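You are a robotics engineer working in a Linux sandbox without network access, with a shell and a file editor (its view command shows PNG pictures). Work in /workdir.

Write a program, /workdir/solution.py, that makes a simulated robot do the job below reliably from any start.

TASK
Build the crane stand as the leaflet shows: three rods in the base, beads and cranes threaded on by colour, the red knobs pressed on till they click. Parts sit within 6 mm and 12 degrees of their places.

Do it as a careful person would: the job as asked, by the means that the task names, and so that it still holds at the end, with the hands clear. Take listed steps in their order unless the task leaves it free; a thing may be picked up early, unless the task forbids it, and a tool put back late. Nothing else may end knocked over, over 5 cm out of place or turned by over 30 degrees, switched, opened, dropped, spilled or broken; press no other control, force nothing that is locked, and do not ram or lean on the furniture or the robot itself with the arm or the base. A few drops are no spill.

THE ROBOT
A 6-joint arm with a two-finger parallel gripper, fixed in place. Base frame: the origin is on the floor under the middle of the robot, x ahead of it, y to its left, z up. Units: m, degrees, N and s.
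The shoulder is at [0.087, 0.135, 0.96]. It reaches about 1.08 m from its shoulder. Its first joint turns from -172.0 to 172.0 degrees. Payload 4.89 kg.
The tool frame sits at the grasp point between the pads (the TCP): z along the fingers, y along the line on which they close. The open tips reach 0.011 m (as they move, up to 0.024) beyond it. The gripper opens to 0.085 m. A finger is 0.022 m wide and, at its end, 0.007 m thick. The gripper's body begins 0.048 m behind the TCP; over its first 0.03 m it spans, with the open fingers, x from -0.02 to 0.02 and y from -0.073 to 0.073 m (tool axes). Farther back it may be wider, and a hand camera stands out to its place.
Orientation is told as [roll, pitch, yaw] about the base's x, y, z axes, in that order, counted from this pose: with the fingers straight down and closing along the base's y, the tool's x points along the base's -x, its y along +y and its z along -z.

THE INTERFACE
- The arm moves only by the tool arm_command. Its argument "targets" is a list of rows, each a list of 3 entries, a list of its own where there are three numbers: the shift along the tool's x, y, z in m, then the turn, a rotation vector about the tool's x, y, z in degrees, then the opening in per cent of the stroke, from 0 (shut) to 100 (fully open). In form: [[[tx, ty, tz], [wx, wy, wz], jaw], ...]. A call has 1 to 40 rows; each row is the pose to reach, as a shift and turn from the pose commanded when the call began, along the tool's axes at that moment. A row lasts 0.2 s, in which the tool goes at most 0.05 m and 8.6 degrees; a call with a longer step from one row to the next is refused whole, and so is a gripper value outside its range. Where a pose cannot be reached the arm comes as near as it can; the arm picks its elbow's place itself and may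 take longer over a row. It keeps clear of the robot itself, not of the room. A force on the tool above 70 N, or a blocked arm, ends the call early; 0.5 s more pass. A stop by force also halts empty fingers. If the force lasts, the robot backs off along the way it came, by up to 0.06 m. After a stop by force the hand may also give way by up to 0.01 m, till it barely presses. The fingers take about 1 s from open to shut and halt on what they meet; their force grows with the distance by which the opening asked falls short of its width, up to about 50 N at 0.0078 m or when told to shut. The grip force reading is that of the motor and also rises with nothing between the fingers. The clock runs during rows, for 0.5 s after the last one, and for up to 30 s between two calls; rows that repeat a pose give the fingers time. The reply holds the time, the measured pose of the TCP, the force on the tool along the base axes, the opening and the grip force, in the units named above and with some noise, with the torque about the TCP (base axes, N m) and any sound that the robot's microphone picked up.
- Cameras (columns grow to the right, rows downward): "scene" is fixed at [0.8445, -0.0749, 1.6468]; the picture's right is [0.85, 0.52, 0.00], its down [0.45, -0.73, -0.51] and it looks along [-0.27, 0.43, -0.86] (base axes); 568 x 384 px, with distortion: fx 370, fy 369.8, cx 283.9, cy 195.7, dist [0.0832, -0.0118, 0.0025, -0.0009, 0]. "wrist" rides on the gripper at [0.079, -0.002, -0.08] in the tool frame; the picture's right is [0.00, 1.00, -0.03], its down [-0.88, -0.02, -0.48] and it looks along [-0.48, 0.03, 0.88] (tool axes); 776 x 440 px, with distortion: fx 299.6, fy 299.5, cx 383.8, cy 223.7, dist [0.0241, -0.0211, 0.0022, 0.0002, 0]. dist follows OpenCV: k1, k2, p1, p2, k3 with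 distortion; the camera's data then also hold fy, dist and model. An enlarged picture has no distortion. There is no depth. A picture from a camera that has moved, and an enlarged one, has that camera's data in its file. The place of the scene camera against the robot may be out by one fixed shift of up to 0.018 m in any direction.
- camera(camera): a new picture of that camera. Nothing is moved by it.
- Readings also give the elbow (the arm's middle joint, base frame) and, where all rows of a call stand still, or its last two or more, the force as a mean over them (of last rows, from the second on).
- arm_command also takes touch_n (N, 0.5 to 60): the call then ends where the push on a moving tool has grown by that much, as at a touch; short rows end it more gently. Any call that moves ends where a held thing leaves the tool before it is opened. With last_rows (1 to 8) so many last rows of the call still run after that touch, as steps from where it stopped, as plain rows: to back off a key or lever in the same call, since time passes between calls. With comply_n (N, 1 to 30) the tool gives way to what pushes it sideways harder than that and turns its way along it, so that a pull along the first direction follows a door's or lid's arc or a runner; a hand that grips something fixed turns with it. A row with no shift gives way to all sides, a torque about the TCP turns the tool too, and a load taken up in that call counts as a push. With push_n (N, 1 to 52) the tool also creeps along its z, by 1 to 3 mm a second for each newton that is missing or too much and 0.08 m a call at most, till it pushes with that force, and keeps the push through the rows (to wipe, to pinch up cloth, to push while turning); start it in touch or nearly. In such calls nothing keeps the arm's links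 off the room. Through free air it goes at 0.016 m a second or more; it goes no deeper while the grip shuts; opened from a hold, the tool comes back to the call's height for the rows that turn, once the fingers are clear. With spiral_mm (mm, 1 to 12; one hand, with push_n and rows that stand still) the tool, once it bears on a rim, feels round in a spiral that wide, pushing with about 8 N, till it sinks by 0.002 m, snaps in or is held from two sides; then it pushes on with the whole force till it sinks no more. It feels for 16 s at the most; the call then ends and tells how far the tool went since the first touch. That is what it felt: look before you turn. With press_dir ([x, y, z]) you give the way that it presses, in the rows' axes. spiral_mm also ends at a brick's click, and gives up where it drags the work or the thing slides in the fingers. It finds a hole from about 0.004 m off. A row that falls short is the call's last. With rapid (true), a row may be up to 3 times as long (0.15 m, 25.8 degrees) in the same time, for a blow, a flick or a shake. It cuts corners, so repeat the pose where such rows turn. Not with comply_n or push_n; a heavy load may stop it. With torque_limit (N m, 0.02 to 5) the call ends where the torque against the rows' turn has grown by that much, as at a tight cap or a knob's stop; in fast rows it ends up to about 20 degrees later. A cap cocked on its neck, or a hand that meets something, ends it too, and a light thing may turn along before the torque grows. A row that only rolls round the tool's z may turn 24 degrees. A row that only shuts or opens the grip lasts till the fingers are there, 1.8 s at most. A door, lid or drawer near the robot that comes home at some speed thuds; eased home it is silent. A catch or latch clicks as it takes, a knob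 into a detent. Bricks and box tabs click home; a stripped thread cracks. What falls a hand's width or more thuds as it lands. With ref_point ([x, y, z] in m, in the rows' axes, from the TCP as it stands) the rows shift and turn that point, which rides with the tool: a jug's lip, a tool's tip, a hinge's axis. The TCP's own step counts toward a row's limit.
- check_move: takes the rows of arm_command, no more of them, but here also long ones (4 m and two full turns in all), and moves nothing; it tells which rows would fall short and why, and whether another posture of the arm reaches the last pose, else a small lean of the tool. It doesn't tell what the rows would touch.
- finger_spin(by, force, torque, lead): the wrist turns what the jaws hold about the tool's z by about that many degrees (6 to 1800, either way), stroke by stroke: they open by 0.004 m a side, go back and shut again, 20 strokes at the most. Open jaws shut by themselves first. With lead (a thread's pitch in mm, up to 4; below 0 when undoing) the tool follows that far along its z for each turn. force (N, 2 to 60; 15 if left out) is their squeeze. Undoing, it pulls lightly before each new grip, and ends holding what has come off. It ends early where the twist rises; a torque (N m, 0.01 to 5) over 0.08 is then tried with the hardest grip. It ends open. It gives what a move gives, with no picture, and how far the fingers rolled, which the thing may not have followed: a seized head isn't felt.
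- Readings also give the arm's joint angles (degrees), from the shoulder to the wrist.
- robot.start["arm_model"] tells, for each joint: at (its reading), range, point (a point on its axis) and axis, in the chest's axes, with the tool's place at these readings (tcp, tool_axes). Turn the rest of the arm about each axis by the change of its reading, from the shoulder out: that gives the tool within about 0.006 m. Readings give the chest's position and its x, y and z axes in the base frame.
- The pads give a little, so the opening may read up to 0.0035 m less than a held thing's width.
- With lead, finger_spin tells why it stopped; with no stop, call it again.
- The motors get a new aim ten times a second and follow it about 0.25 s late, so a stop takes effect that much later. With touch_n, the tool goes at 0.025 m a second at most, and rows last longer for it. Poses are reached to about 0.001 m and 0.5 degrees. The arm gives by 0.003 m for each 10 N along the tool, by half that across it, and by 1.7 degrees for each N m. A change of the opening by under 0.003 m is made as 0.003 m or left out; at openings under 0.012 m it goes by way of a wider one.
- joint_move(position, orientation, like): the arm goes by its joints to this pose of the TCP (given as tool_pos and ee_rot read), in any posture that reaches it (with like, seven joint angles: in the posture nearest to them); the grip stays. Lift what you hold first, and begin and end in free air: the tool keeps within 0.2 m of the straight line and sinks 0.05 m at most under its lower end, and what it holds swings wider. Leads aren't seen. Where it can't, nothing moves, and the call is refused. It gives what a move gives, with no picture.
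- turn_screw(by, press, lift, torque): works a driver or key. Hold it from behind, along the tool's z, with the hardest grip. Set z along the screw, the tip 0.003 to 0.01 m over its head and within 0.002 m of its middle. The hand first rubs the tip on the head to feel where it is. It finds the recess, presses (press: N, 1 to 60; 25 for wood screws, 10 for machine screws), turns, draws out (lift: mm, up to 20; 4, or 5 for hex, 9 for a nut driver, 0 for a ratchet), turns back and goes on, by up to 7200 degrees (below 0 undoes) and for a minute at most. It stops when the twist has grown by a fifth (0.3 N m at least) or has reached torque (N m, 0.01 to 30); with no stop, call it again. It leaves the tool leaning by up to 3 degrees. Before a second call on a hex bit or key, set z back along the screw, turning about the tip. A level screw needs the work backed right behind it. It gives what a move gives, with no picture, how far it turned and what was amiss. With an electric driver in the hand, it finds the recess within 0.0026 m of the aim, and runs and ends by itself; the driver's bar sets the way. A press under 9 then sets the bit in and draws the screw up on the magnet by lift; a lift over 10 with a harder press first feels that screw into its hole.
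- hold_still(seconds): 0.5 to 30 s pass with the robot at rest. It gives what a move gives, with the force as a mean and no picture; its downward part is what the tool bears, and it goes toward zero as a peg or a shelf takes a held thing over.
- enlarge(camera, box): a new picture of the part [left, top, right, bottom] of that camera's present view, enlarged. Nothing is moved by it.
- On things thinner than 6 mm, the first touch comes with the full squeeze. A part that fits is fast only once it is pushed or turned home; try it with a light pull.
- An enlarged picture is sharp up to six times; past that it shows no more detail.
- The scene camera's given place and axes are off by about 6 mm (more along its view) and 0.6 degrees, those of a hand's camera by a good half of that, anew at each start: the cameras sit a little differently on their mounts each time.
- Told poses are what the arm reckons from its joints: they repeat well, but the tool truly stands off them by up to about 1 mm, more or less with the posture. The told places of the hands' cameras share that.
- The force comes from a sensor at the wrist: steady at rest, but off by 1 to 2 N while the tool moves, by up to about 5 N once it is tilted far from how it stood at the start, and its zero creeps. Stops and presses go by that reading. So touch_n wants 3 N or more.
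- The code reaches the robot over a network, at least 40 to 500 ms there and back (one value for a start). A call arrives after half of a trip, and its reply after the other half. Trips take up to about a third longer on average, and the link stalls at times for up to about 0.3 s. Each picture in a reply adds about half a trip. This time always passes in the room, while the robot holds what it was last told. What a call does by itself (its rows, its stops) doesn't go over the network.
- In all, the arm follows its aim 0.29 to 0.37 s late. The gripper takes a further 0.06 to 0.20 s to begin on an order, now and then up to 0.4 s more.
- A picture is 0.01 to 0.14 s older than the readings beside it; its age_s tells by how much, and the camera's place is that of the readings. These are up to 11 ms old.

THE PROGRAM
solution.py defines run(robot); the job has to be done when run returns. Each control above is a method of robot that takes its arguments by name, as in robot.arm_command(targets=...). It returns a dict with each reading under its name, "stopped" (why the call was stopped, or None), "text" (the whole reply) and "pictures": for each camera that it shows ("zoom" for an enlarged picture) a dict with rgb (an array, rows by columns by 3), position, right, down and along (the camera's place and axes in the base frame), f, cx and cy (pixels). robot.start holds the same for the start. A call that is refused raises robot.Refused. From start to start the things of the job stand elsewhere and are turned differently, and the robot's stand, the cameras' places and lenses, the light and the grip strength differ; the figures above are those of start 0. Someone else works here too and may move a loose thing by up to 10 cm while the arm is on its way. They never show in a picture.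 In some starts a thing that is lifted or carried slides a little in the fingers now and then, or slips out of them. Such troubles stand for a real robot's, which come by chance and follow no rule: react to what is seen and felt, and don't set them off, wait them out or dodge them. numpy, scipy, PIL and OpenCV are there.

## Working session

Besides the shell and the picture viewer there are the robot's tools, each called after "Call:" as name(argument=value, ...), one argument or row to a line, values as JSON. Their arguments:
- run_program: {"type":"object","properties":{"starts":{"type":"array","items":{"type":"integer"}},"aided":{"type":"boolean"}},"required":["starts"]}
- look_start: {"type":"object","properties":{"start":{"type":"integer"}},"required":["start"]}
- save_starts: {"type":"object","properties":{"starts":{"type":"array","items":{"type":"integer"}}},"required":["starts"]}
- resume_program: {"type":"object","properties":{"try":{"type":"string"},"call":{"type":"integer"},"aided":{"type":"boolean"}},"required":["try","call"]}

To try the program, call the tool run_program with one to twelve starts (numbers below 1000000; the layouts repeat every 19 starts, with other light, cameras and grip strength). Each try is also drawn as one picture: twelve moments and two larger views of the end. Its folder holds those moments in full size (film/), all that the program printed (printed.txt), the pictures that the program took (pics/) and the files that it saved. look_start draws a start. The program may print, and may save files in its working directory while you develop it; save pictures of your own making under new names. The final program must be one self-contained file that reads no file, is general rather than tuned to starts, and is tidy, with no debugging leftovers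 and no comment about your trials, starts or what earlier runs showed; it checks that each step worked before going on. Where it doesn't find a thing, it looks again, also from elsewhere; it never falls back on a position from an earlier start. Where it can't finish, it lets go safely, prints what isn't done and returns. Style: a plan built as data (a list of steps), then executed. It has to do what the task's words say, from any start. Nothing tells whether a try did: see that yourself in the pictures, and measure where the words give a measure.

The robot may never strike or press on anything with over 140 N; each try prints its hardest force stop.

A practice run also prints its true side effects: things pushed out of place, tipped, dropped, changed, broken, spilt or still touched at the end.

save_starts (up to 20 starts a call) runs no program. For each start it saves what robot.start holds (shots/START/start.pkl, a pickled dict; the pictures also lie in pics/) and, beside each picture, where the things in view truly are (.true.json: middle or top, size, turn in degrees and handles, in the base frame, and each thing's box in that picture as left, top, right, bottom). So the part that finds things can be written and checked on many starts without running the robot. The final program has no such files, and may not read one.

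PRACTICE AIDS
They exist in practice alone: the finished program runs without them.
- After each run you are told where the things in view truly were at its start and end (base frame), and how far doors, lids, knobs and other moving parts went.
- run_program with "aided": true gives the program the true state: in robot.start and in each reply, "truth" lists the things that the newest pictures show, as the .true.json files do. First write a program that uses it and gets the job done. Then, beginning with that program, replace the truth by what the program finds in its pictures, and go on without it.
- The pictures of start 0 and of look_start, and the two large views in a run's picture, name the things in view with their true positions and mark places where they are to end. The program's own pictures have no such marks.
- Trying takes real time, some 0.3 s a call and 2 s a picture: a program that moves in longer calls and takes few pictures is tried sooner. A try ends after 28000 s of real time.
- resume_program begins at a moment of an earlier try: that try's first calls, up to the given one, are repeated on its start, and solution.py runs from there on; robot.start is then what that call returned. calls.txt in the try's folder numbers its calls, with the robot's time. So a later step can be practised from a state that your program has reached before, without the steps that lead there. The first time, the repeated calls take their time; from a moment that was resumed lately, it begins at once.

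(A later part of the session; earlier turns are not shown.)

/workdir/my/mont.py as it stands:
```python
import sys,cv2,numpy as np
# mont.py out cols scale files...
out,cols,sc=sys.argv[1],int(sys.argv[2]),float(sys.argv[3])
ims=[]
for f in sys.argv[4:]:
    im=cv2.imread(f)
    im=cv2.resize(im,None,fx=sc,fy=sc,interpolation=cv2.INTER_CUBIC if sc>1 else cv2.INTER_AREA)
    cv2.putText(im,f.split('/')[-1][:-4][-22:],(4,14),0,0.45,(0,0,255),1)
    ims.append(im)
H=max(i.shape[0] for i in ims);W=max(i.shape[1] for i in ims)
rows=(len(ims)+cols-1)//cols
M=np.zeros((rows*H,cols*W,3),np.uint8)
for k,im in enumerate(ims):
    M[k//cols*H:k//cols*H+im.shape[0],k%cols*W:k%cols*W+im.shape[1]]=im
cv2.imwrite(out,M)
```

Call:
resume_program(
  try="runs/007_start14",
  call=153,
  aided=true,
)

```text
start 14: the program ran to its end; ended at 268 s after 30 calls; force stops 0; side effects: crane knob2 is still touched; crane knob0 was dropped, not set down; picture: runs/008_start14/film.png
truly, at the start (base frame, m): slate crane base middle [0.659, 0.363, 0.761], turned 107.0 degrees; brass rod middle [0.883, 0.309, 0.825], turned -178.0 degrees; white paper bead middle [0.789, 0.09, 0.768], turned -9.0 degrees; small red crane middle [0.529, 0.812, 0.771], turned 43.0 degrees; white paper bead middle [0.828, 0.241, 0.768], turned 118.0 degrees; small green crane middle [0.317, 0.574, 0.779], turned 46.0 degrees; brass rod middle [0.933, 0.283, 0.825], turned 15.0 degrees; white paper bead middle [0.863, 0.159, 0.768], turned 12.0 degrees; small yellow crane middle [0.466, 0.565, 0.779], turned 46.0 degrees; white paper bead middle [0.879, 0.201, 0.768], turned -150.0 degrees; small orange crane middle [0.399, 0.495, 0.779], turned 46.0 degrees; brass rod middle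 [0.98, 0.233, 0.825], turned 78.0 degrees; white paper bead middle [0.806, 0.204, 0.768], turned -137.0 degrees; small blue crane middle [0.384, 0.644, 0.779], turned 46.0 degrees; white paper bead middle [0.966, 0.162, 0.768], turned -77.0 degrees; small purple crane middle [0.614, 0.744, 0.771], turned 152.0 degrees
truly, at the end (base frame, m): slate crane base middle [0.659, 0.363, 0.761], turned 107.0 degrees; white paper bead middle [0.873, 0.122, 0.768], turned -14.0 degrees; small red crane middle [0.529, 0.812, 0.771], turned 43.0 degrees; white paper bead middle [0.828, 0.241, 0.768], turned 118.0 degrees; small green crane middle [0.66, 0.363, 0.805], turned 107.0 degrees; brass rod middle [0.66, 0.362, 0.833], turned 10.0 degrees; white paper bead middle [0.863, 0.159, 0.768], turned 12.0 degrees; small yellow crane middle [0.466, 0.565, 0.779], turned 46.0 degrees; white paper bead middle [0.879, 0.201, 0.768], turned -150.0 degrees; small orange crane middle [0.661, 0.363, 0.86], turned 106.0 degrees; brass rod middle [0.98, 0.233, 0.825], turned 78.0 degrees; white paper bead middle [0.66, 0.363, 0.824], turned -165.0 degrees; small blue crane middle [0.384, 0.644, 0.779], turned 46.0 degrees; white paper bead middle [0.966, 0.162, 0.768], turned -77.0 degrees; small purple crane middle [0.614, 0.744, 0.771], turned 152.0 degrees; red end knob middle [0.839, 0.077, 0.765], turned 39.0 degrees
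MOVE [0.66   0.3616 0.914 ] clock: 235.2 | tool_pos: [0.6596, 0.3624, 0.9314] | ee_rot: [-0.1, -0.2, 10.0] | force: [-0.6, 0.6, 1.5] | moment: [-0.07, -0.1, 0.01] | finger_gap: 0.0 | grip_force: 18.5 | joint angles: [20.2, 31.8, 0.0, 80.4, 112.4, 90.2, 10.1]  STOP stopped in row 6: the force on the tool changed by as much as was asked; the commanded pose now lies on the row's line, as far along as the tool got {}
in [0.6597 0.3624 0.9074] [-0.1, -0.2, 10.0] [-0.6, 0.6, 1.5] 0.0 ['stopped in row 6: the force on the tool changed by as much as was asked; the commanded pos'] None
push [0.6599 0.3623 0.9072] [-0.1, -0.3, 10.0] [-0.53, 0.4, 4.6] 0.0 [] None
push [0.6605 0.3623 0.907 ] [-0.1, -0.4, 10.0] [-0.56, 0.41, 8.37] 0.0 [] None
push [0.6605 0.3619 0.9069] [-0.1, -0.5, 10.0] [-0.56, 0.72, 10.8] 0.0 [] None
push [0.6606 0.3626 0.9067] [0.1, -0.4, 10.0] [-0.53, 1.31, 14.48] 0.0 [] None
push [0.6612 0.3625 0.9055] [0.1, -0.5, 10.0] [-0.03, 0.7, 16.61] 0.0 ['heard: snap'] snap
push [0.6613 0.3621 0.9054] [0.2, -0.6, 10.0] [0.11, 0.71, 20.36] 0.0 [] None
push [0.6618 0.3628 0.9054] [0.2, -0.7, 10.0] [0.3, 0.89, 24.56] 0.0 [] None
push [0.6621 0.3625 0.9052] [0.2, -0.8, 10.0] [0.21, 0.68, 27.89] 0.0 [] None
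push [0.6621 0.3625 0.9052] [0.2, -0.9, 10.0] [0.16, 0.63, 31.46] 0.0 [] None
push [0.6625 0.3627 0.9051] [0.3, -1.0, 10.0] [0.2, 0.65, 35.08] 0.0 [] None
push [0.6634 0.3629 0.9052] [0.3, -1.2, 10.0] [0.6, 0.81, 39.02] 0.0 [] None
push [0.6634 0.3628 0.9052] [0.3, -1.3, 10.0] [0.6, 1.12, 42.6] 0.0 [] None
push [0.6639 0.3634 0.9051] [0.3, -1.4, 10.0] [0.76, 0.77, 46.44] 0.0 [] None
up [0.6565 0.3602 0.9265] [0.0, 1.3, 10.0] [-0.6, 0.8, 0.5] 0.0 [] None
grip [0.6602 0.3619 0.8881] [-0.3, 0.0, 10.1] [-0.74, 0.31, 1.07] 0.0168 [] None
pull [0.6601 0.362  0.8891] [-0.3, 0.0, 10.1] [0.17, 0.35, 0.26] 0.0168 [] None
pull [0.6599 0.3619 0.8911] [-0.3, 0.0, 10.1] [-0.2, 0.37, 0.15] 0.0168 [] None
pull [0.66   0.3618 0.893 ] [-0.3, 0.0, 10.1] [-0.01, 0.76, -0.08] 0.0168 [] None
pull [0.661  0.3619 0.8957] [-0.2, 0.0, 10.1] [-0.28, 0.38, 0.07] 0.0168 [] None
[{'name': 'brass rod', 'centre': [0.66, 0.362, 0.833], 'size': [0.008, 0.008, 0.14], 'yaw': 10.0, 'tilt': 0, 'foot_top_z': [0.763, 0.903]}]
```

```bash
cd /workdir; python3 my/mont.py my/m.png 3 0.6 $(ls runs/008_start14/pics/*.png | tail -3)
```

```text
(no output)
```

View /workdir/my/m.png

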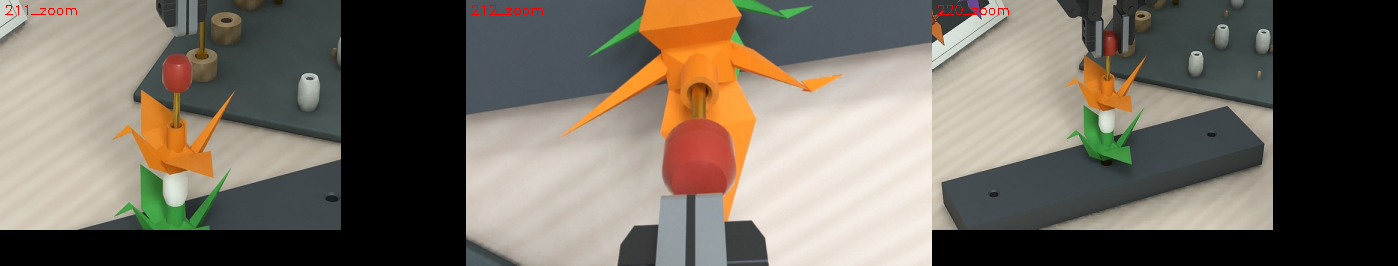

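Call:
save_starts(
  starts=[19,20,33,38,23,42],
)

```text
shots/19: start.pkl, pics/000_scene.true.json, pics/000_wrist.true.json
shots/20: start.pkl, pics/000_scene.true.json, pics/000_wrist.true.json
shots/33: start.pkl, pics/000_scene.true.json, pics/000_wrist.true.json
shots/38: start.pkl, pics/000_scene.true.json, pics/000_wrist.true.json
shots/23: start.pkl, pics/000_scene.true.json, pics/000_wrist.true.json
shots/42: start.pkl, pics/000_scene.true.json, pics/000_wrist.true.json
```

```bash
cd /workdir; python3 - <<'EOF'
import json,pickle,numpy as np
for i in [0,19,38,1,20,14,33,4,23,42]:
    t=json.load(open(f'shots/{i}/pics/000_scene.true.json'))['things']
    print(i,[(x['name'].split()[1][:5],x['centre'],x['yaw'],x['tilt']) for x in t if x['name'].split()[1] in('crane','green','red')],t[0]['size'])
for i in list(range(19))+[19,20,23,33,38,42]:
    s=pickle.load(open(f'shots/{i}/start.pkl','rb')); c=s['pictures']['scene']
    t=json.load(open(f'shots/{i}/pics/000_scene.true.json'))['things']
    P=np.array([x['centre'] for x in t])-[0.06,0,0]; az=np.degrees(np.arctan2(P[:,1],P[:,0])); r=np.hypot(P[:,0],P[:,1])
    X=c['position']+c['along']*(0.78-c['position'][2])/c['along'][2]-[0.06,0,0]
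    print(i,'axis %.0f r %.2f'%(np.degrees(np.arctan2(X[1],X[0])),np.hypot(X[0],X[1])),'az %.0f..%.0f base %.0f r %.2f..%.2f'%(az.min(),az.max(),az[0],r.min(),r.max()))
L={l['name']:l for l in pickle.load(open('runs/004_start14/log.pkl','rb'))}
for n in ['tip','foot','ring']: print(L[n]['pic']['position'],L[n]['pic']['along'],L[n]['pic']['right'])
EOF
```

```text
0 [('crane', [0.603, 0.394, 0.754], -49.0, 0), ('red', [0.491, 0.753, 0.764], -126.0, 0), ('green', [0.204, 0.577, 0.772], 47.0, 0)] [0.316, 0.074, 0.028]
19 [('crane', [0.603, 0.394, 0.754], -49.0, 0), ('red', [0.491, 0.753, 0.764], -126.0, 0), ('green', [0.204, 0.577, 0.772], 47.0, 0)] [0.316, 0.074, 0.028]
38 [('crane', [0.603, 0.394, 0.754], -49.0, 0), ('red', [0.49, 0.753, 0.764], -126.0, 0), ('green', [0.204, 0.577, 0.772], 47.0, 0)] [0.316, 0.074, 0.028]
1 [('crane', [0.569, 0.378, 0.748], 129.0, 0), ('red', [0.411, 0.729, 0.766], 39.0, 0), ('green', [0.255, 0.604, 0.766], 39.0, 0)] [0.31, 0.073, 0.027]
20 [('crane', [0.569, 0.378, 0.748], 129.0, 0), ('red', [0.411, 0.729, 0.766], 39.0, 0), ('green', [0.255, 0.604, 0.766], 39.0, 0)] [0.31, 0.073, 0.027]
14 [('crane', [0.659, 0.363, 0.761], 107.0, 0), ('red', [0.529, 0.812, 0.771], 43.0, 0), ('green', [0.317, 0.574, 0.779], 46.0, 0)] [0.3, 0.07, 0.027]
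33 [('crane', [0.659, 0.363, 0.761], 107.0, 0), ('red', [0.529, 0.812, 0.771], 43.0, 0), ('green', [0.316, 0.574, 0.779], 46.0, 0)] [0.3, 0.07, 0.027]
4 [('crane', [0.24, 0.646, 0.764], 54.0, 0), ('red', [-0.086, 0.769, 0.782], 85.0, 0), ('green', [-0.192, 0.531, 0.776], 122.0, 30)] [0.308, 0.072, 0.027]
23 [('crane', [0.24, 0.646, 0.764], 54.0, 0), ('red', [-0.087, 0.769, 0.782], 85.0, 0), ('green', [-0.192, 0.529, 0.775], 122.0, 29)] [0.308, 0.072, 0.027]
42 [('crane', [0.24, 0.646, 0.764], 54.0, 0), ('red', [-0.087, 0.769, 0.782], 85.0, 0), ('green', [-0.192, 0.532, 0.776], 122.0, 30)] [0.308, 0.072, 0.027]
0 axis 35 r 0.63 az 8..76 base 36 r 0.55..0.90
1 axis 31 r 0.60 az -0..72 base 37 r 0.57..0.83
2 axis 37 r 0.68 az 5..78 base 38 r 0.59..0.91
3 axis 35 r 0.64 az 11..78 base 43 r 0.67..0.95
4 axis 77 r 0.64 az 45..115 base 74 r 0.56..0.91
5 axis 43 r 0.64 az 11..84 base 42 r 0.60..0.88
6 axis 39 r 0.73 az 14..78 base 41 r 0.67..0.98
7 axis 25 r 0.63 az -3..69 base 37 r 0.51..0.86
8 axis 33 r 0.70 az 11..80 base 42 r 0.64..0.89
9 axis 30 r 0.68 az 4..70 base 35 r 0.64..0.96
10 axis 36 r 0.72 az 10..75 base 41 r 0.66..0.96
11 axis 39 r 0.77 az 11..69 base 43 r 0.66..0.98
12 axis 39 r 0.58 az 9..81 base 39 r 0.60..0.94
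13 axis 28 r 0.61 az -9..67 base 34 r 0.52..0.82
14 axis 34 r 0.70 az 7..66 base 31 r 0.60..0.95
15 axis 40 r 0.66 az 12..69 base 33 r 0.58..0.90
16 axis 32 r 0.91 az 9..75 base 45 r 0.66..0.98
17 axis 38 r 0.63 az 9..78 base 43 r 0.57..0.85
18 axis 38 r 0.78 az 10..70 base 36 r 0.70..0.97
19 axis 41 r 0.64 az 8..76 base 36 r 0.55..0.90
20 axis 40 r 0.67 az -0..72 base 37 r 0.57..0.83
23 axis 72 r 0.66 az 45..115 base 74 r 0.56..0.91
33 axis 31 r 0.63 az 7..66 base 31 r 0.60..0.95
38 axis 32 r 0.61 az 8..76 base 36 r 0.59..0.90
42 axis 71 r 0.65 az 45..115 base 74 r 0.56..0.91
[0.8629 0.0942 0.9792] [ 0.6154  0.7195 -0.322 ] [-0.7505  0.6596  0.0395]
[0.8629 0.0942 0.9792] [ 0.6154  0.7195 -0.3219] [-0.7505  0.6597  0.0395]
[0.8629 0.0942 0.9792] [ 0.6154  0.7195 -0.3219] [-0.7504  0.6597  0.0395]
```

```bash
cd /workdir; mkdir -p src; cat > src/a_geom.py <<'EOF'
"""Builds the crane stand that the leaflet shows.

The wrist camera finds the base and the parts and reads the cranes' colours off
the leaflet. The job is then written down as a list of steps, and each step is
carried out and checked before the next one begins.
"""
import itertools
from dataclasses import dataclass

import cv2
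import numpy as np
from scipy.optimize import linear_sum_assignment
from scipy.spatial.transform import Rotation

MM = 0.001
X_AXIS, Y_AXIS, UP = np.eye(3)


class Setback(Exception):
    """An attempt went wrong in a way that a new attempt may put right."""


class CannotFinish(Exception):
    """The job cannot be carried on."""


# ---------------------------------------------------------------- geometry

def norm(v):
    return np.linalg.norm(v, axis=-1)


def unit(v):
    v = np.asarray(v, float)
    return v / np.maximum(norm(v), 1e-12)[..., None]


def wrap(degrees):
    return (degrees + 180.0) % 360.0 - 180.0


def bearing(v):
    return np.degrees(np.arctan2(v[..., 1], v[..., 0]))


def heading(degrees):
    a = np.radians(degrees)
    return np.stack([np.cos(a), np.sin(a), np.zeros_like(a)], -1)


def angle_between(a, b):
    return np.degrees(np.arccos(np.clip(np.sum(unit(a) * unit(b), -1), -1, 1)))


def pose(position=(0, 0, 0), axes=None):
    """A 4 x 4 matrix for a place and an orientation."""
    T = np.eye(4)
    T[:3, 3] = position
    if axes is not None:
        T[:3, :3] = axes
    return T


def turn(axis, degrees):
    return pose(axes=Rotation.from_rotvec(unit(axis) * np.radians(degrees)).as_matrix())


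def inverse(T):
    return pose(-T[:3, :3].T @ T[:3, 3], T[:3, :3].T)


def apply(T, points):
    return np.asarray(points, float) @ T[:3, :3].T + T[:3, 3]


def shifted(T, offset):
    return pose(T[:3, 3] + offset, T[:3, :3])


def swing(a, b):
    """The smallest rotation (3 x 3) that takes direction a to direction b."""
    axis = np.cross(a, b)
    if norm(axis) < 1e-9:
        axis = np.cross(a, [0.36, 0.48, 0.8])
    return turn(axis, angle_between(a, b))[:3, :3]


def turn_vector(R):
    return Rotation.from_matrix(R).as_rotvec(degrees=True)


def line_points(a, b, spacing):
    a, b = np.asarray(a, float), np.asarray(b, float)
    return np.linspace(a, b, int(np.ceil(norm(b - a) / spacing)) + 1)


def meet_rays(origins, directions):
    """The point nearest to a set of rays."""
    across = np.eye(3) - directions[:, :, None] * directions[:, None, :]
    return np.linalg.solve(across.sum(0) + 1e-9 * np.eye(3),
                           np.einsum("nij,nj->i", across, origins))


def hand_axes(camera_side, tilt=0.0):
    """Fingers down, camera toward a bearing; a positive tilt lifts the camera."""
    return (turn(UP, camera_side) @ turn(X_AXIS, 180) @ turn(Y_AXIS, tilt))[:3, :3]


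EOF
cat > dev/arm1.py <<'EOF'
import pickle, time
class Kinematics:
    def __init__(self, start):
        model = start["arm_model"]
        chest = np.array(start["chest position"])
        points, axes = np.array(model["point"]) + chest, np.array(model["axis"])
        across = unit(axes[1])
        wrist = points[5] + axes[5] * ((points[6] - points[5]) @ axes[5])
        self.hub = points[0]
        self.upper, self.fore, self.link = (norm(np.cross(b - a, across)) for a, b in ((points[1], points[3]), (points[3], points[4]), (points[4], wrist)))
        self.side = (wrist - self.hub) @ across
        self.hand = norm(np.array(model["tcp"]) + chest - wrist)
    def solve(self, T):
        T = np.asarray(T).reshape(-1, 4, 4)
        x, z = T[:, :3, 0], T[:, :3, 2]
        wrist = T[:, :3, 3] - self.hand * z
        arm = wrist - self.hub
        q1 = bearing(arm) - np.degrees(np.arcsin(np.clip(self.side / norm(arm[:, :2]), -1, 1)))
        out, across = heading(q1), heading(q1 + 90)
        link = unit(np.cross(z, across))
        arm = arm - self.link * link
        r, h = np.sum(arm * out, 1), arm[:, 2]
        bend = np.arccos(np.clip((r * r + h * h - self.upper ** 2 - self.fore ** 2) / (2 * self.upper * self.fore), -1, 1))
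        lean = np.arctan2(r, h) - np.arctan2(self.fore * np.sin(bend), self.upper + self.fore * np.cos(bend))
        q4 = np.degrees(lean + bend + np.arctan2(link[:, 2], np.sum(link * out, 1)))
        q6 = np.degrees(np.arctan2(np.sum(np.cross(x, link) * z, 1), -np.sum(link * x, 1)))
        return np.stack([q1, np.degrees(lean), np.degrees(bend), q4, angle_between(across, z), q6], 1)
class Arm:
    def __init__(s,robot):
        s.robot=robot; s.kin=Kinematics(robot.start); s.read(robot.start); s.aim=s.at.copy(); s.jaw=100.; s.log=[]
        w=s.w=robot.start['pictures']['wrist']
        s.mount=inverse(s.at)@pose(w['position'],np.array([w['right'],w['down'],w['along']]).T)
    def read(s,r):
        s.last=r; s.at=pose(r['tool_pos'],Rotation.from_euler('xyz',r['ee_rot'],degrees=True).as_matrix()@np.diag([-1,1,-1.])); return r
    def glide(s,A,B,step=0.04):
        q=s.kin.solve([A,B]); spin=(q[1,0]-q[0,0])-(q[1,5]-q[0,5])
        spin+=wrap(bearing(B[:3,1])-bearing(A[:3,1])-spin)
        rest=turn_vector((turn(UP,spin)@A)[:3,:3].T@B[:3,:3])
        n=int(max(1,np.ceil(norm(B[:3,3]-A[:3,3])/step),np.ceil((abs(spin)+norm(rest))/8)))
        return [pose(A[:3,3]+(B[:3,3]-A[:3,3])*t,(turn(UP,spin*t)@A@turn(rest,norm(rest)*t))[:3,:3]) for t in np.arange(1,n+1)/n]
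    def move(s,B,gap=None,hold=0,step=0.04,say=True):
        if gap is not None: s.jaw=gap/0.085*100
        P=s.glide(s.aim,B,step)+[B]*hold
        for i in range(0,len(P),40):
            inv=inverse(s.aim); rows=[]
            for T in P[i:i+40]:
                D=inv@T; rows.append([D[:3,3].round(6).tolist(),turn_vector(D[:3,:3]).round(4).tolist(),s.jaw])
            r=s.read(s.robot.arm_command(targets=rows)); s.aim=P[i:i+40][-1]
        if say: print('err',((s.at-s.aim)[:3,3]*1000).round(1),turn_vector(s.at[:3,:3]@s.aim[:3,:3].T).round(2),(s.kin.solve(s.at)[0]-np.delete(r['joint angles'],2)).round(1),r['stopped'])
    def shot(s,name,uv=None,k=1):
        if k==1: pic=s.robot.camera(camera='wrist')['pictures']['wrist']
        else:
            a,b=388/k,220/k; u=np.clip(uv[0],a,776-a); v=np.clip(uv[1],b,440-b)
            pic=s.robot.enlarge(camera='wrist',box=[int(u-a),int(v-b),int(u+a),int(v+b)])['pictures']['zoom']
        s.log.append(dict(name=name,pic=pic,at=s.at,gap=s.last['finger_gap']))
    def px(s,Xtool):
        q=apply(inverse(s.mount),Xtool); return s.w['f']*q[:2]/q[2]+[s.w['cx'],s.w['cy']]
EOF
cat > dev/e6.py <<'EOF'
def run(robot):
    A=Arm(robot); hub=A.kin.hub*[1,1,0]
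    c=robot.start['pictures']['scene']
    X=c['position']+c['along']*(0.78-c['position'][2])/c['along'][2]-hub
    az=bearing(X)
    def cam_at(P,R): return pose(P-R@A.mount[:3,3],R)
    A.move(pose([*A.at[:2,3],1.12],A.at[:3,:3]))
    for d in (-15,0,15):
        A.move(cam_at(hub+0.6*heading(az+d)+[0,0,1.22],hand_axes(az+d+180,5))); A.shot('over')
        if d==0: A.shot('pads_open',A.px([0.011,0,-0.005]),1.9)
    A.move(A.aim,gap=0.04); A.shot('pads_mid',A.px([0.011,0,0.003]),3)
    A.move(A.aim,gap=0); A.shot('pads_shut',A.px([0.011,0,0.005]),4)
    for d in np.linspace(46,-40,11):
        A.move(cam_at(hub+0.76*heading(az+d)+[0,0,1.10],hand_axes(az+d+90,20))); A.shot('sweep')
    A.move(shifted(A.aim,[0,0,0.05]),gap=0.085)
    for d in (-8,12):
        A.move(cam_at(hub+0.58*heading(az+d)+[0,0,1.1],hand_axes(az+182-(d-2)*1.3,-38))); A.shot('leaf')
        A.shot('leafz',[388,140],1.6)
    T=A.aim
    for o in ([0.001,0,0],[0.002,0,0],[0.002,0.001,0],[0.002,0.001,-0.01],[0.002,0.001,-0.02]):
        A.move(shifted(T,o)); A.move(A.aim,hold=3)
    pickle.dump(dict(log=A.log,start=robot.start),open('log.pkl','wb'))
EOF
cat src/a_geom.py dev/arm1.py dev/e6.py > solution.py
```

```text
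(no output)
```

Call:
run_program(
  starts=[13],
  aided=true,
)

```text
start 13: the program ran to its end; ended at 54 s after 51 calls; force stops 0; side effects: none; picture: runs/010_start13/film.png
truly, at the start (base frame, m): slate crane base middle [0.569, 0.34, 0.757], turned 23.0 degrees; brass rod middle [0.789, 0.161, 0.821], turned 117.0 degrees; white paper bead middle [0.701, 0.02, 0.763], turned 89.0 degrees; small red crane middle [0.436, 0.642, 0.774], turned 39.0 degrees; white paper bead middle [0.755, 0.157, 0.763], turned -130.0 degrees; small green crane middle [0.284, 0.52, 0.774], turned 39.0 degrees; brass rod middle [0.821, 0.156, 0.821], turned 79.0 degrees; white paper bead middle [0.769, -0.109, 0.763], turned 78.0 degrees; small yellow crane middle [0.432, 0.492, 0.774], turned 39.0 degrees; white paper bead middle [0.753, -0.046, 0.763], turned -77.0 degrees; small orange crane middle [0.356, 0.431, 0.774], turned 39.0 degrees; brass rod middle [0.872, 0.093, 0.821], turned 10.0 degrees; white paper bead middle [0.795, -0.068, 0.763], turned -166.0 degrees; small purple crane middle [0.507, 0.553, 0.774], turned 39.0 degrees; white paper bead middle [0.842, -0.037, 0.763], turned 176.0 degrees; small blue crane middle [0.36, 0.581, 0.774], turned 39.0 degrees
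truly, at the end (base frame, m): slate crane base middle [0.569, 0.34, 0.757], turned 23.0 degrees; brass rod middle [0.789, 0.161, 0.821], turned 117.0 degrees; white paper bead middle [0.701, 0.02, 0.763], turned 89.0 degrees; small red crane middle [0.436, 0.642, 0.774], turned 39.0 degrees; white paper bead middle [0.755, 0.157, 0.763], turned -130.0 degrees; small green crane middle [0.284, 0.52, 0.774], turned 39.0 degrees; brass rod middle [0.821, 0.156, 0.821], turned 79.0 degrees; white paper bead middle [0.769, -0.109, 0.763], turned 78.0 degrees; small yellow crane middle [0.432, 0.492, 0.774], turned 39.0 degrees; white paper bead middle [0.753, -0.046, 0.763], turned -77.0 degrees; small orange crane middle [0.356, 0.431, 0.774], turned 39.0 degrees; brass rod middle [0.872, 0.093, 0.821], turned 10.0 degrees; white paper bead middle [0.795, -0.068, 0.763], turned -166.0 degrees; small purple crane middle [0.507, 0.553, 0.774], turned 39.0 degrees; white paper bead middle [0.842, -0.037, 0.763], turned 176.0 degrees; small blue crane middle [0.36, 0.581, 0.774], turned 39.0 degrees
err [ 0.2 -0.1  0.3] [0. 0. 0.] [ 0.   0.1 -0.1 -0.  -0.   0. ] None
err [-0.3  0.2 -1.1] [0.17 0.14 0.08] [ 0.  -0.  -0.1 -0.   0.  -0.1] None
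err [-0.  -0.3 -0.1] [-0.09 -0.05 -0.2 ] [-0.1  0.  -0.   0.  -0.  -0. ] None
err [ 0.2 -1.1 -0. ] [-0.21 -0.06 -0.09] [ 0.   0.  -0.1  0.   0.1  0.1] None
err [ 0.3 -0.4 -0.2] [-0.14  0.01 -0.1 ] [ 0.   0.   0.  -0.   0.1  0.1] None
err [ 0.3 -0.4 -0.2] [-0.14  0.01 -0.1 ] [ 0.   0.   0.  -0.   0.1  0.1] None
err [-0.5  0.2  0.3] [-0.12 -0.07  0.13] [-0.   0.  -0.1 -0.   0.  -0. ] None
err [-0.1 -0.3  0.3] [0.17 0.14 0.16] [ 0.   0.  -0.1 -0.   0.   0.1] None
err [ 0.5 -0.1  0.7] [0.27 0.06 0.23] [ 0. -0.  0. -0.  0. -0.] None
err [-0.1 -0.6 -0.3] [ 0.34  0.1  -0.07] [-0.   0.   0.1  0.  -0.   0. ] None
err [-0.1 -0.3 -0.3] [0.35 0.05 0.13] [-0.  -0.  -0.1 -0.   0.   0. ] None
err [-0.1 -0.4 -0.2] [ 0.09  0.05 -0.  ] [ 0. -0.  0.  0.  0. -0.] None
err [ 0.2 -0.3 -0.2] [ 0.19  0.08 -0.  ] [ 0.   0.  -0.1 -0.   0.   0. ] None
err [-0.2 -0.2 -0.3] [0.29 0.07 0.2 ] [ 0.   0.  -0.1 -0.1 -0.  -0. ] None
err [-0.1 -0.5 -0.9] [ 0.31 -0.07  0.16] [-0.   0.  -0.   0.1 -0.1  0.1] None
err [ 0.7 -0.5 -0.7] [ 0.   0.  -0.1] [-0.   0.1 -0.1 -0.1  0.   0. ] None
err [-0.3  0.3 -0.5] [ 0.08 -0.11 -0.14] [-0. -0. -0.  0. -0.  0.] None
err [0.1 0.1 0.1] [-0.08  0.11 -0.17] [ 0.   0.1 -0.1 -0.1 -0.1 -0. ] None
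err [-0.3  0.3 -0.2] [-0.17 -0.16  0.11] [ 0.1  0.   0.   0.1 -0.   0.1] None
err [-0.5  0.  -0.2] [-0.02 -0.21 -0.07] [ 0.   0.  -0.  -0.1 -0.  -0. ] None
err [-0.5 -0.5 -0.1] [-0.02 -0.21  0.03] [-0.  -0.   0.   0.   0.1 -0. ] None
err [-0.6 -0.5 -0.2] [-0.02 -0.21  0.03] [-0.  -0.   0.  -0.1  0.1 -0. ] None
err [-0.1  0.4 -0.3] [-0.02 -0.21  0.03] [ 0.  -0.  -0.1  0.   0.1 -0. ] None
err [-0.1  0.4 -0.4] [-0.02 -0.21  0.03] [ 0.  -0.  -0.   0.   0.1 -0. ] None
err [ 0.   0.3 -0.1] [-0.02 -0.21  0.03] [-0.   0.1 -0.1 -0.1  0.  -0. ] None
err [ 0.   0.4 -0.2] [-0.02 -0.21  0.03] [ 0.  -0.  -0.1 -0.   0.  -0. ] None
err [-0.1  0.2  0.1] [-0.02 -0.21  0.03] [-0.  0. -0. -0.  0. -0.] None
err [-0.1  0.2  0.1] [-0.02 -0.21  0.03] [-0.  0. -0. -0.  0. -0.] None
err [-0.2  0.4 -0. ] [-0.02 -0.21  0.03] [ 0.   0.  -0.1 -0.1  0.  -0. ] None
err [-0.3  0.4 -0. ] [-0.02 -0.21  0.03] [ 0.   0.  -0.1 -0.1  0.  -0. ] None
```

```bash
cd /workdir; python3 my/mont.py my/m.png 4 0.6 $(ls runs/009_start13/pics/*.png | sed -n '3,9p;11p;13p;15p;17p;19p;20,23p')
```

```text
ls: cannot access 'runs/009_start13/pics/*.png': No such file or directory
Traceback (most recent call last):
  File "/workdir/my/mont.py", line 10, in <module>
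    H=max(i.shape[0] for i in ims);W=max(i.shape[1] for i in ims)
ValueError: max() iterable argument is empty
```

View /workdir/my/m.png

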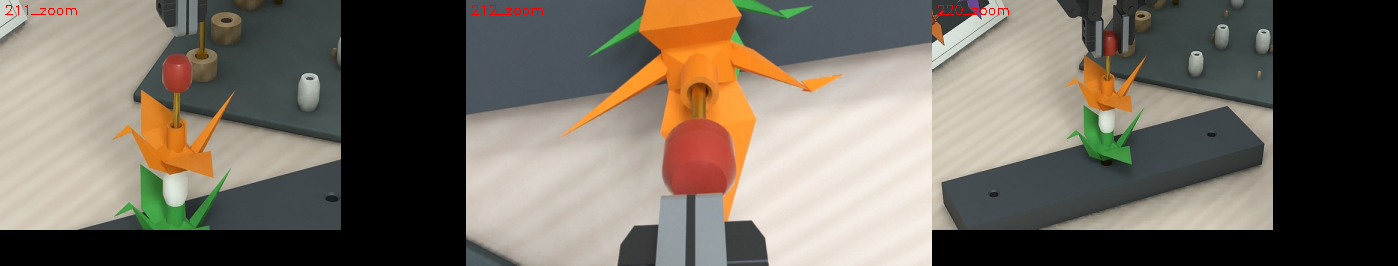

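```bash
cd /workdir; python3 my/mont.py my/m.png 4 0.6 $(ls runs/010_start13/pics/*.png | sed -n '3,9p;11p;13p;15p;17p;19p;20,23p')
```

```text
(no output)
```

View /workdir/my/m.png

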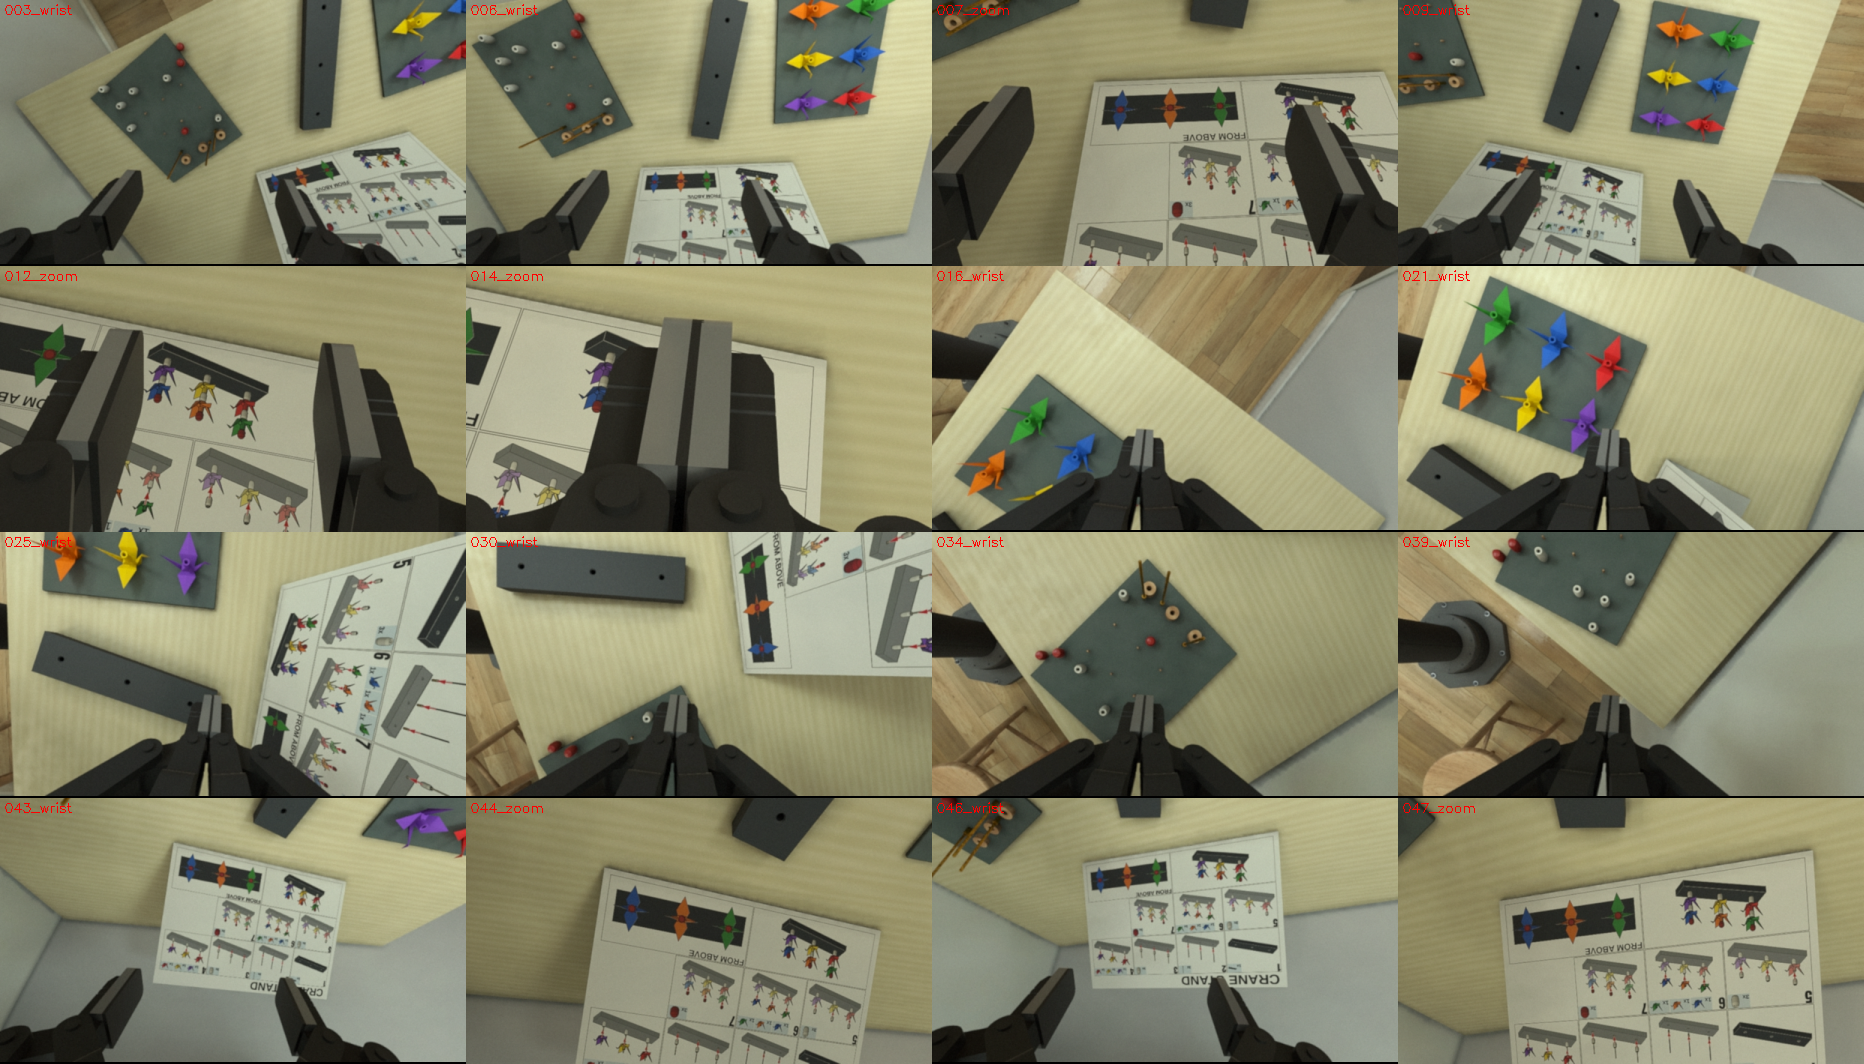

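```bash
cd /workdir; cat > dev/e7.py <<'EOF'
def run(robot):
    A=Arm(robot); hub=A.kin.hub*[1,1,0]
    c=robot.start['pictures']['scene']
    X=c['position']+c['along']*(0.78-c['position'][2])/c['along'][2]-hub
    az=bearing(X)
    def cam_at(P,R): return pose(P-R@A.mount[:3,3],R)
    def mv(T,**k): A.move(T,say=False,**k)
    def look(X,a,el,d,k,name,off=12):
        mv(cam_at(X+d*(heading(a)*np.cos(np.radians(el))+UP*np.sin(np.radians(el))),hand_axes(a,el-62-off)))
        A.shot(name,A.px(apply(inverse(A.at),X)),k)
    mv(pose([*A.at[:2,3],1.12],A.at[:3,:3]))
    for d in (-30,-15,0,15,30):
        mv(cam_at(hub+0.5*heading(az+d+3)+[0,0,1.22],hand_axes(az+d+183,2))); A.shot('over')
    mv(cam_at(hub+0.5*heading(az+3)+[0,0,1.15],hand_axes(az+183,-32))); A.shot('leaf'); A.shot('leafz',[388,140],2)
    mv(cam_at(hub+0.5*heading(az-25)+[0,0,1.2],hand_axes(az+155,0)))
    A.shot('pads_open',A.px([0.011,0,-0.005]),1.9)
    mv(A.aim,gap=0); A.shot('pads_shut',A.px([0.011,0,0.005]),4)
    mv(A.aim,gap=0.085)
    P=np.array([t['centre'] for t in robot.start['truth'] if 'bead' in t['name'] or 'rod' in t['name']])
    X=(P.max(0)+P.min(0))/2; X[2]=0.77
    b=bearing(X-hub)+180
    for d in (-40,0,40): look(X,b+d,62 if d else 72,0.4,1.7,'search')
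    pickle.dump(dict(log=A.log,start=robot.start),open('log.pkl','wb'))
EOF
cat src/a_geom.py dev/arm1.py dev/e7.py > solution.py
```

```text
(no output)
```

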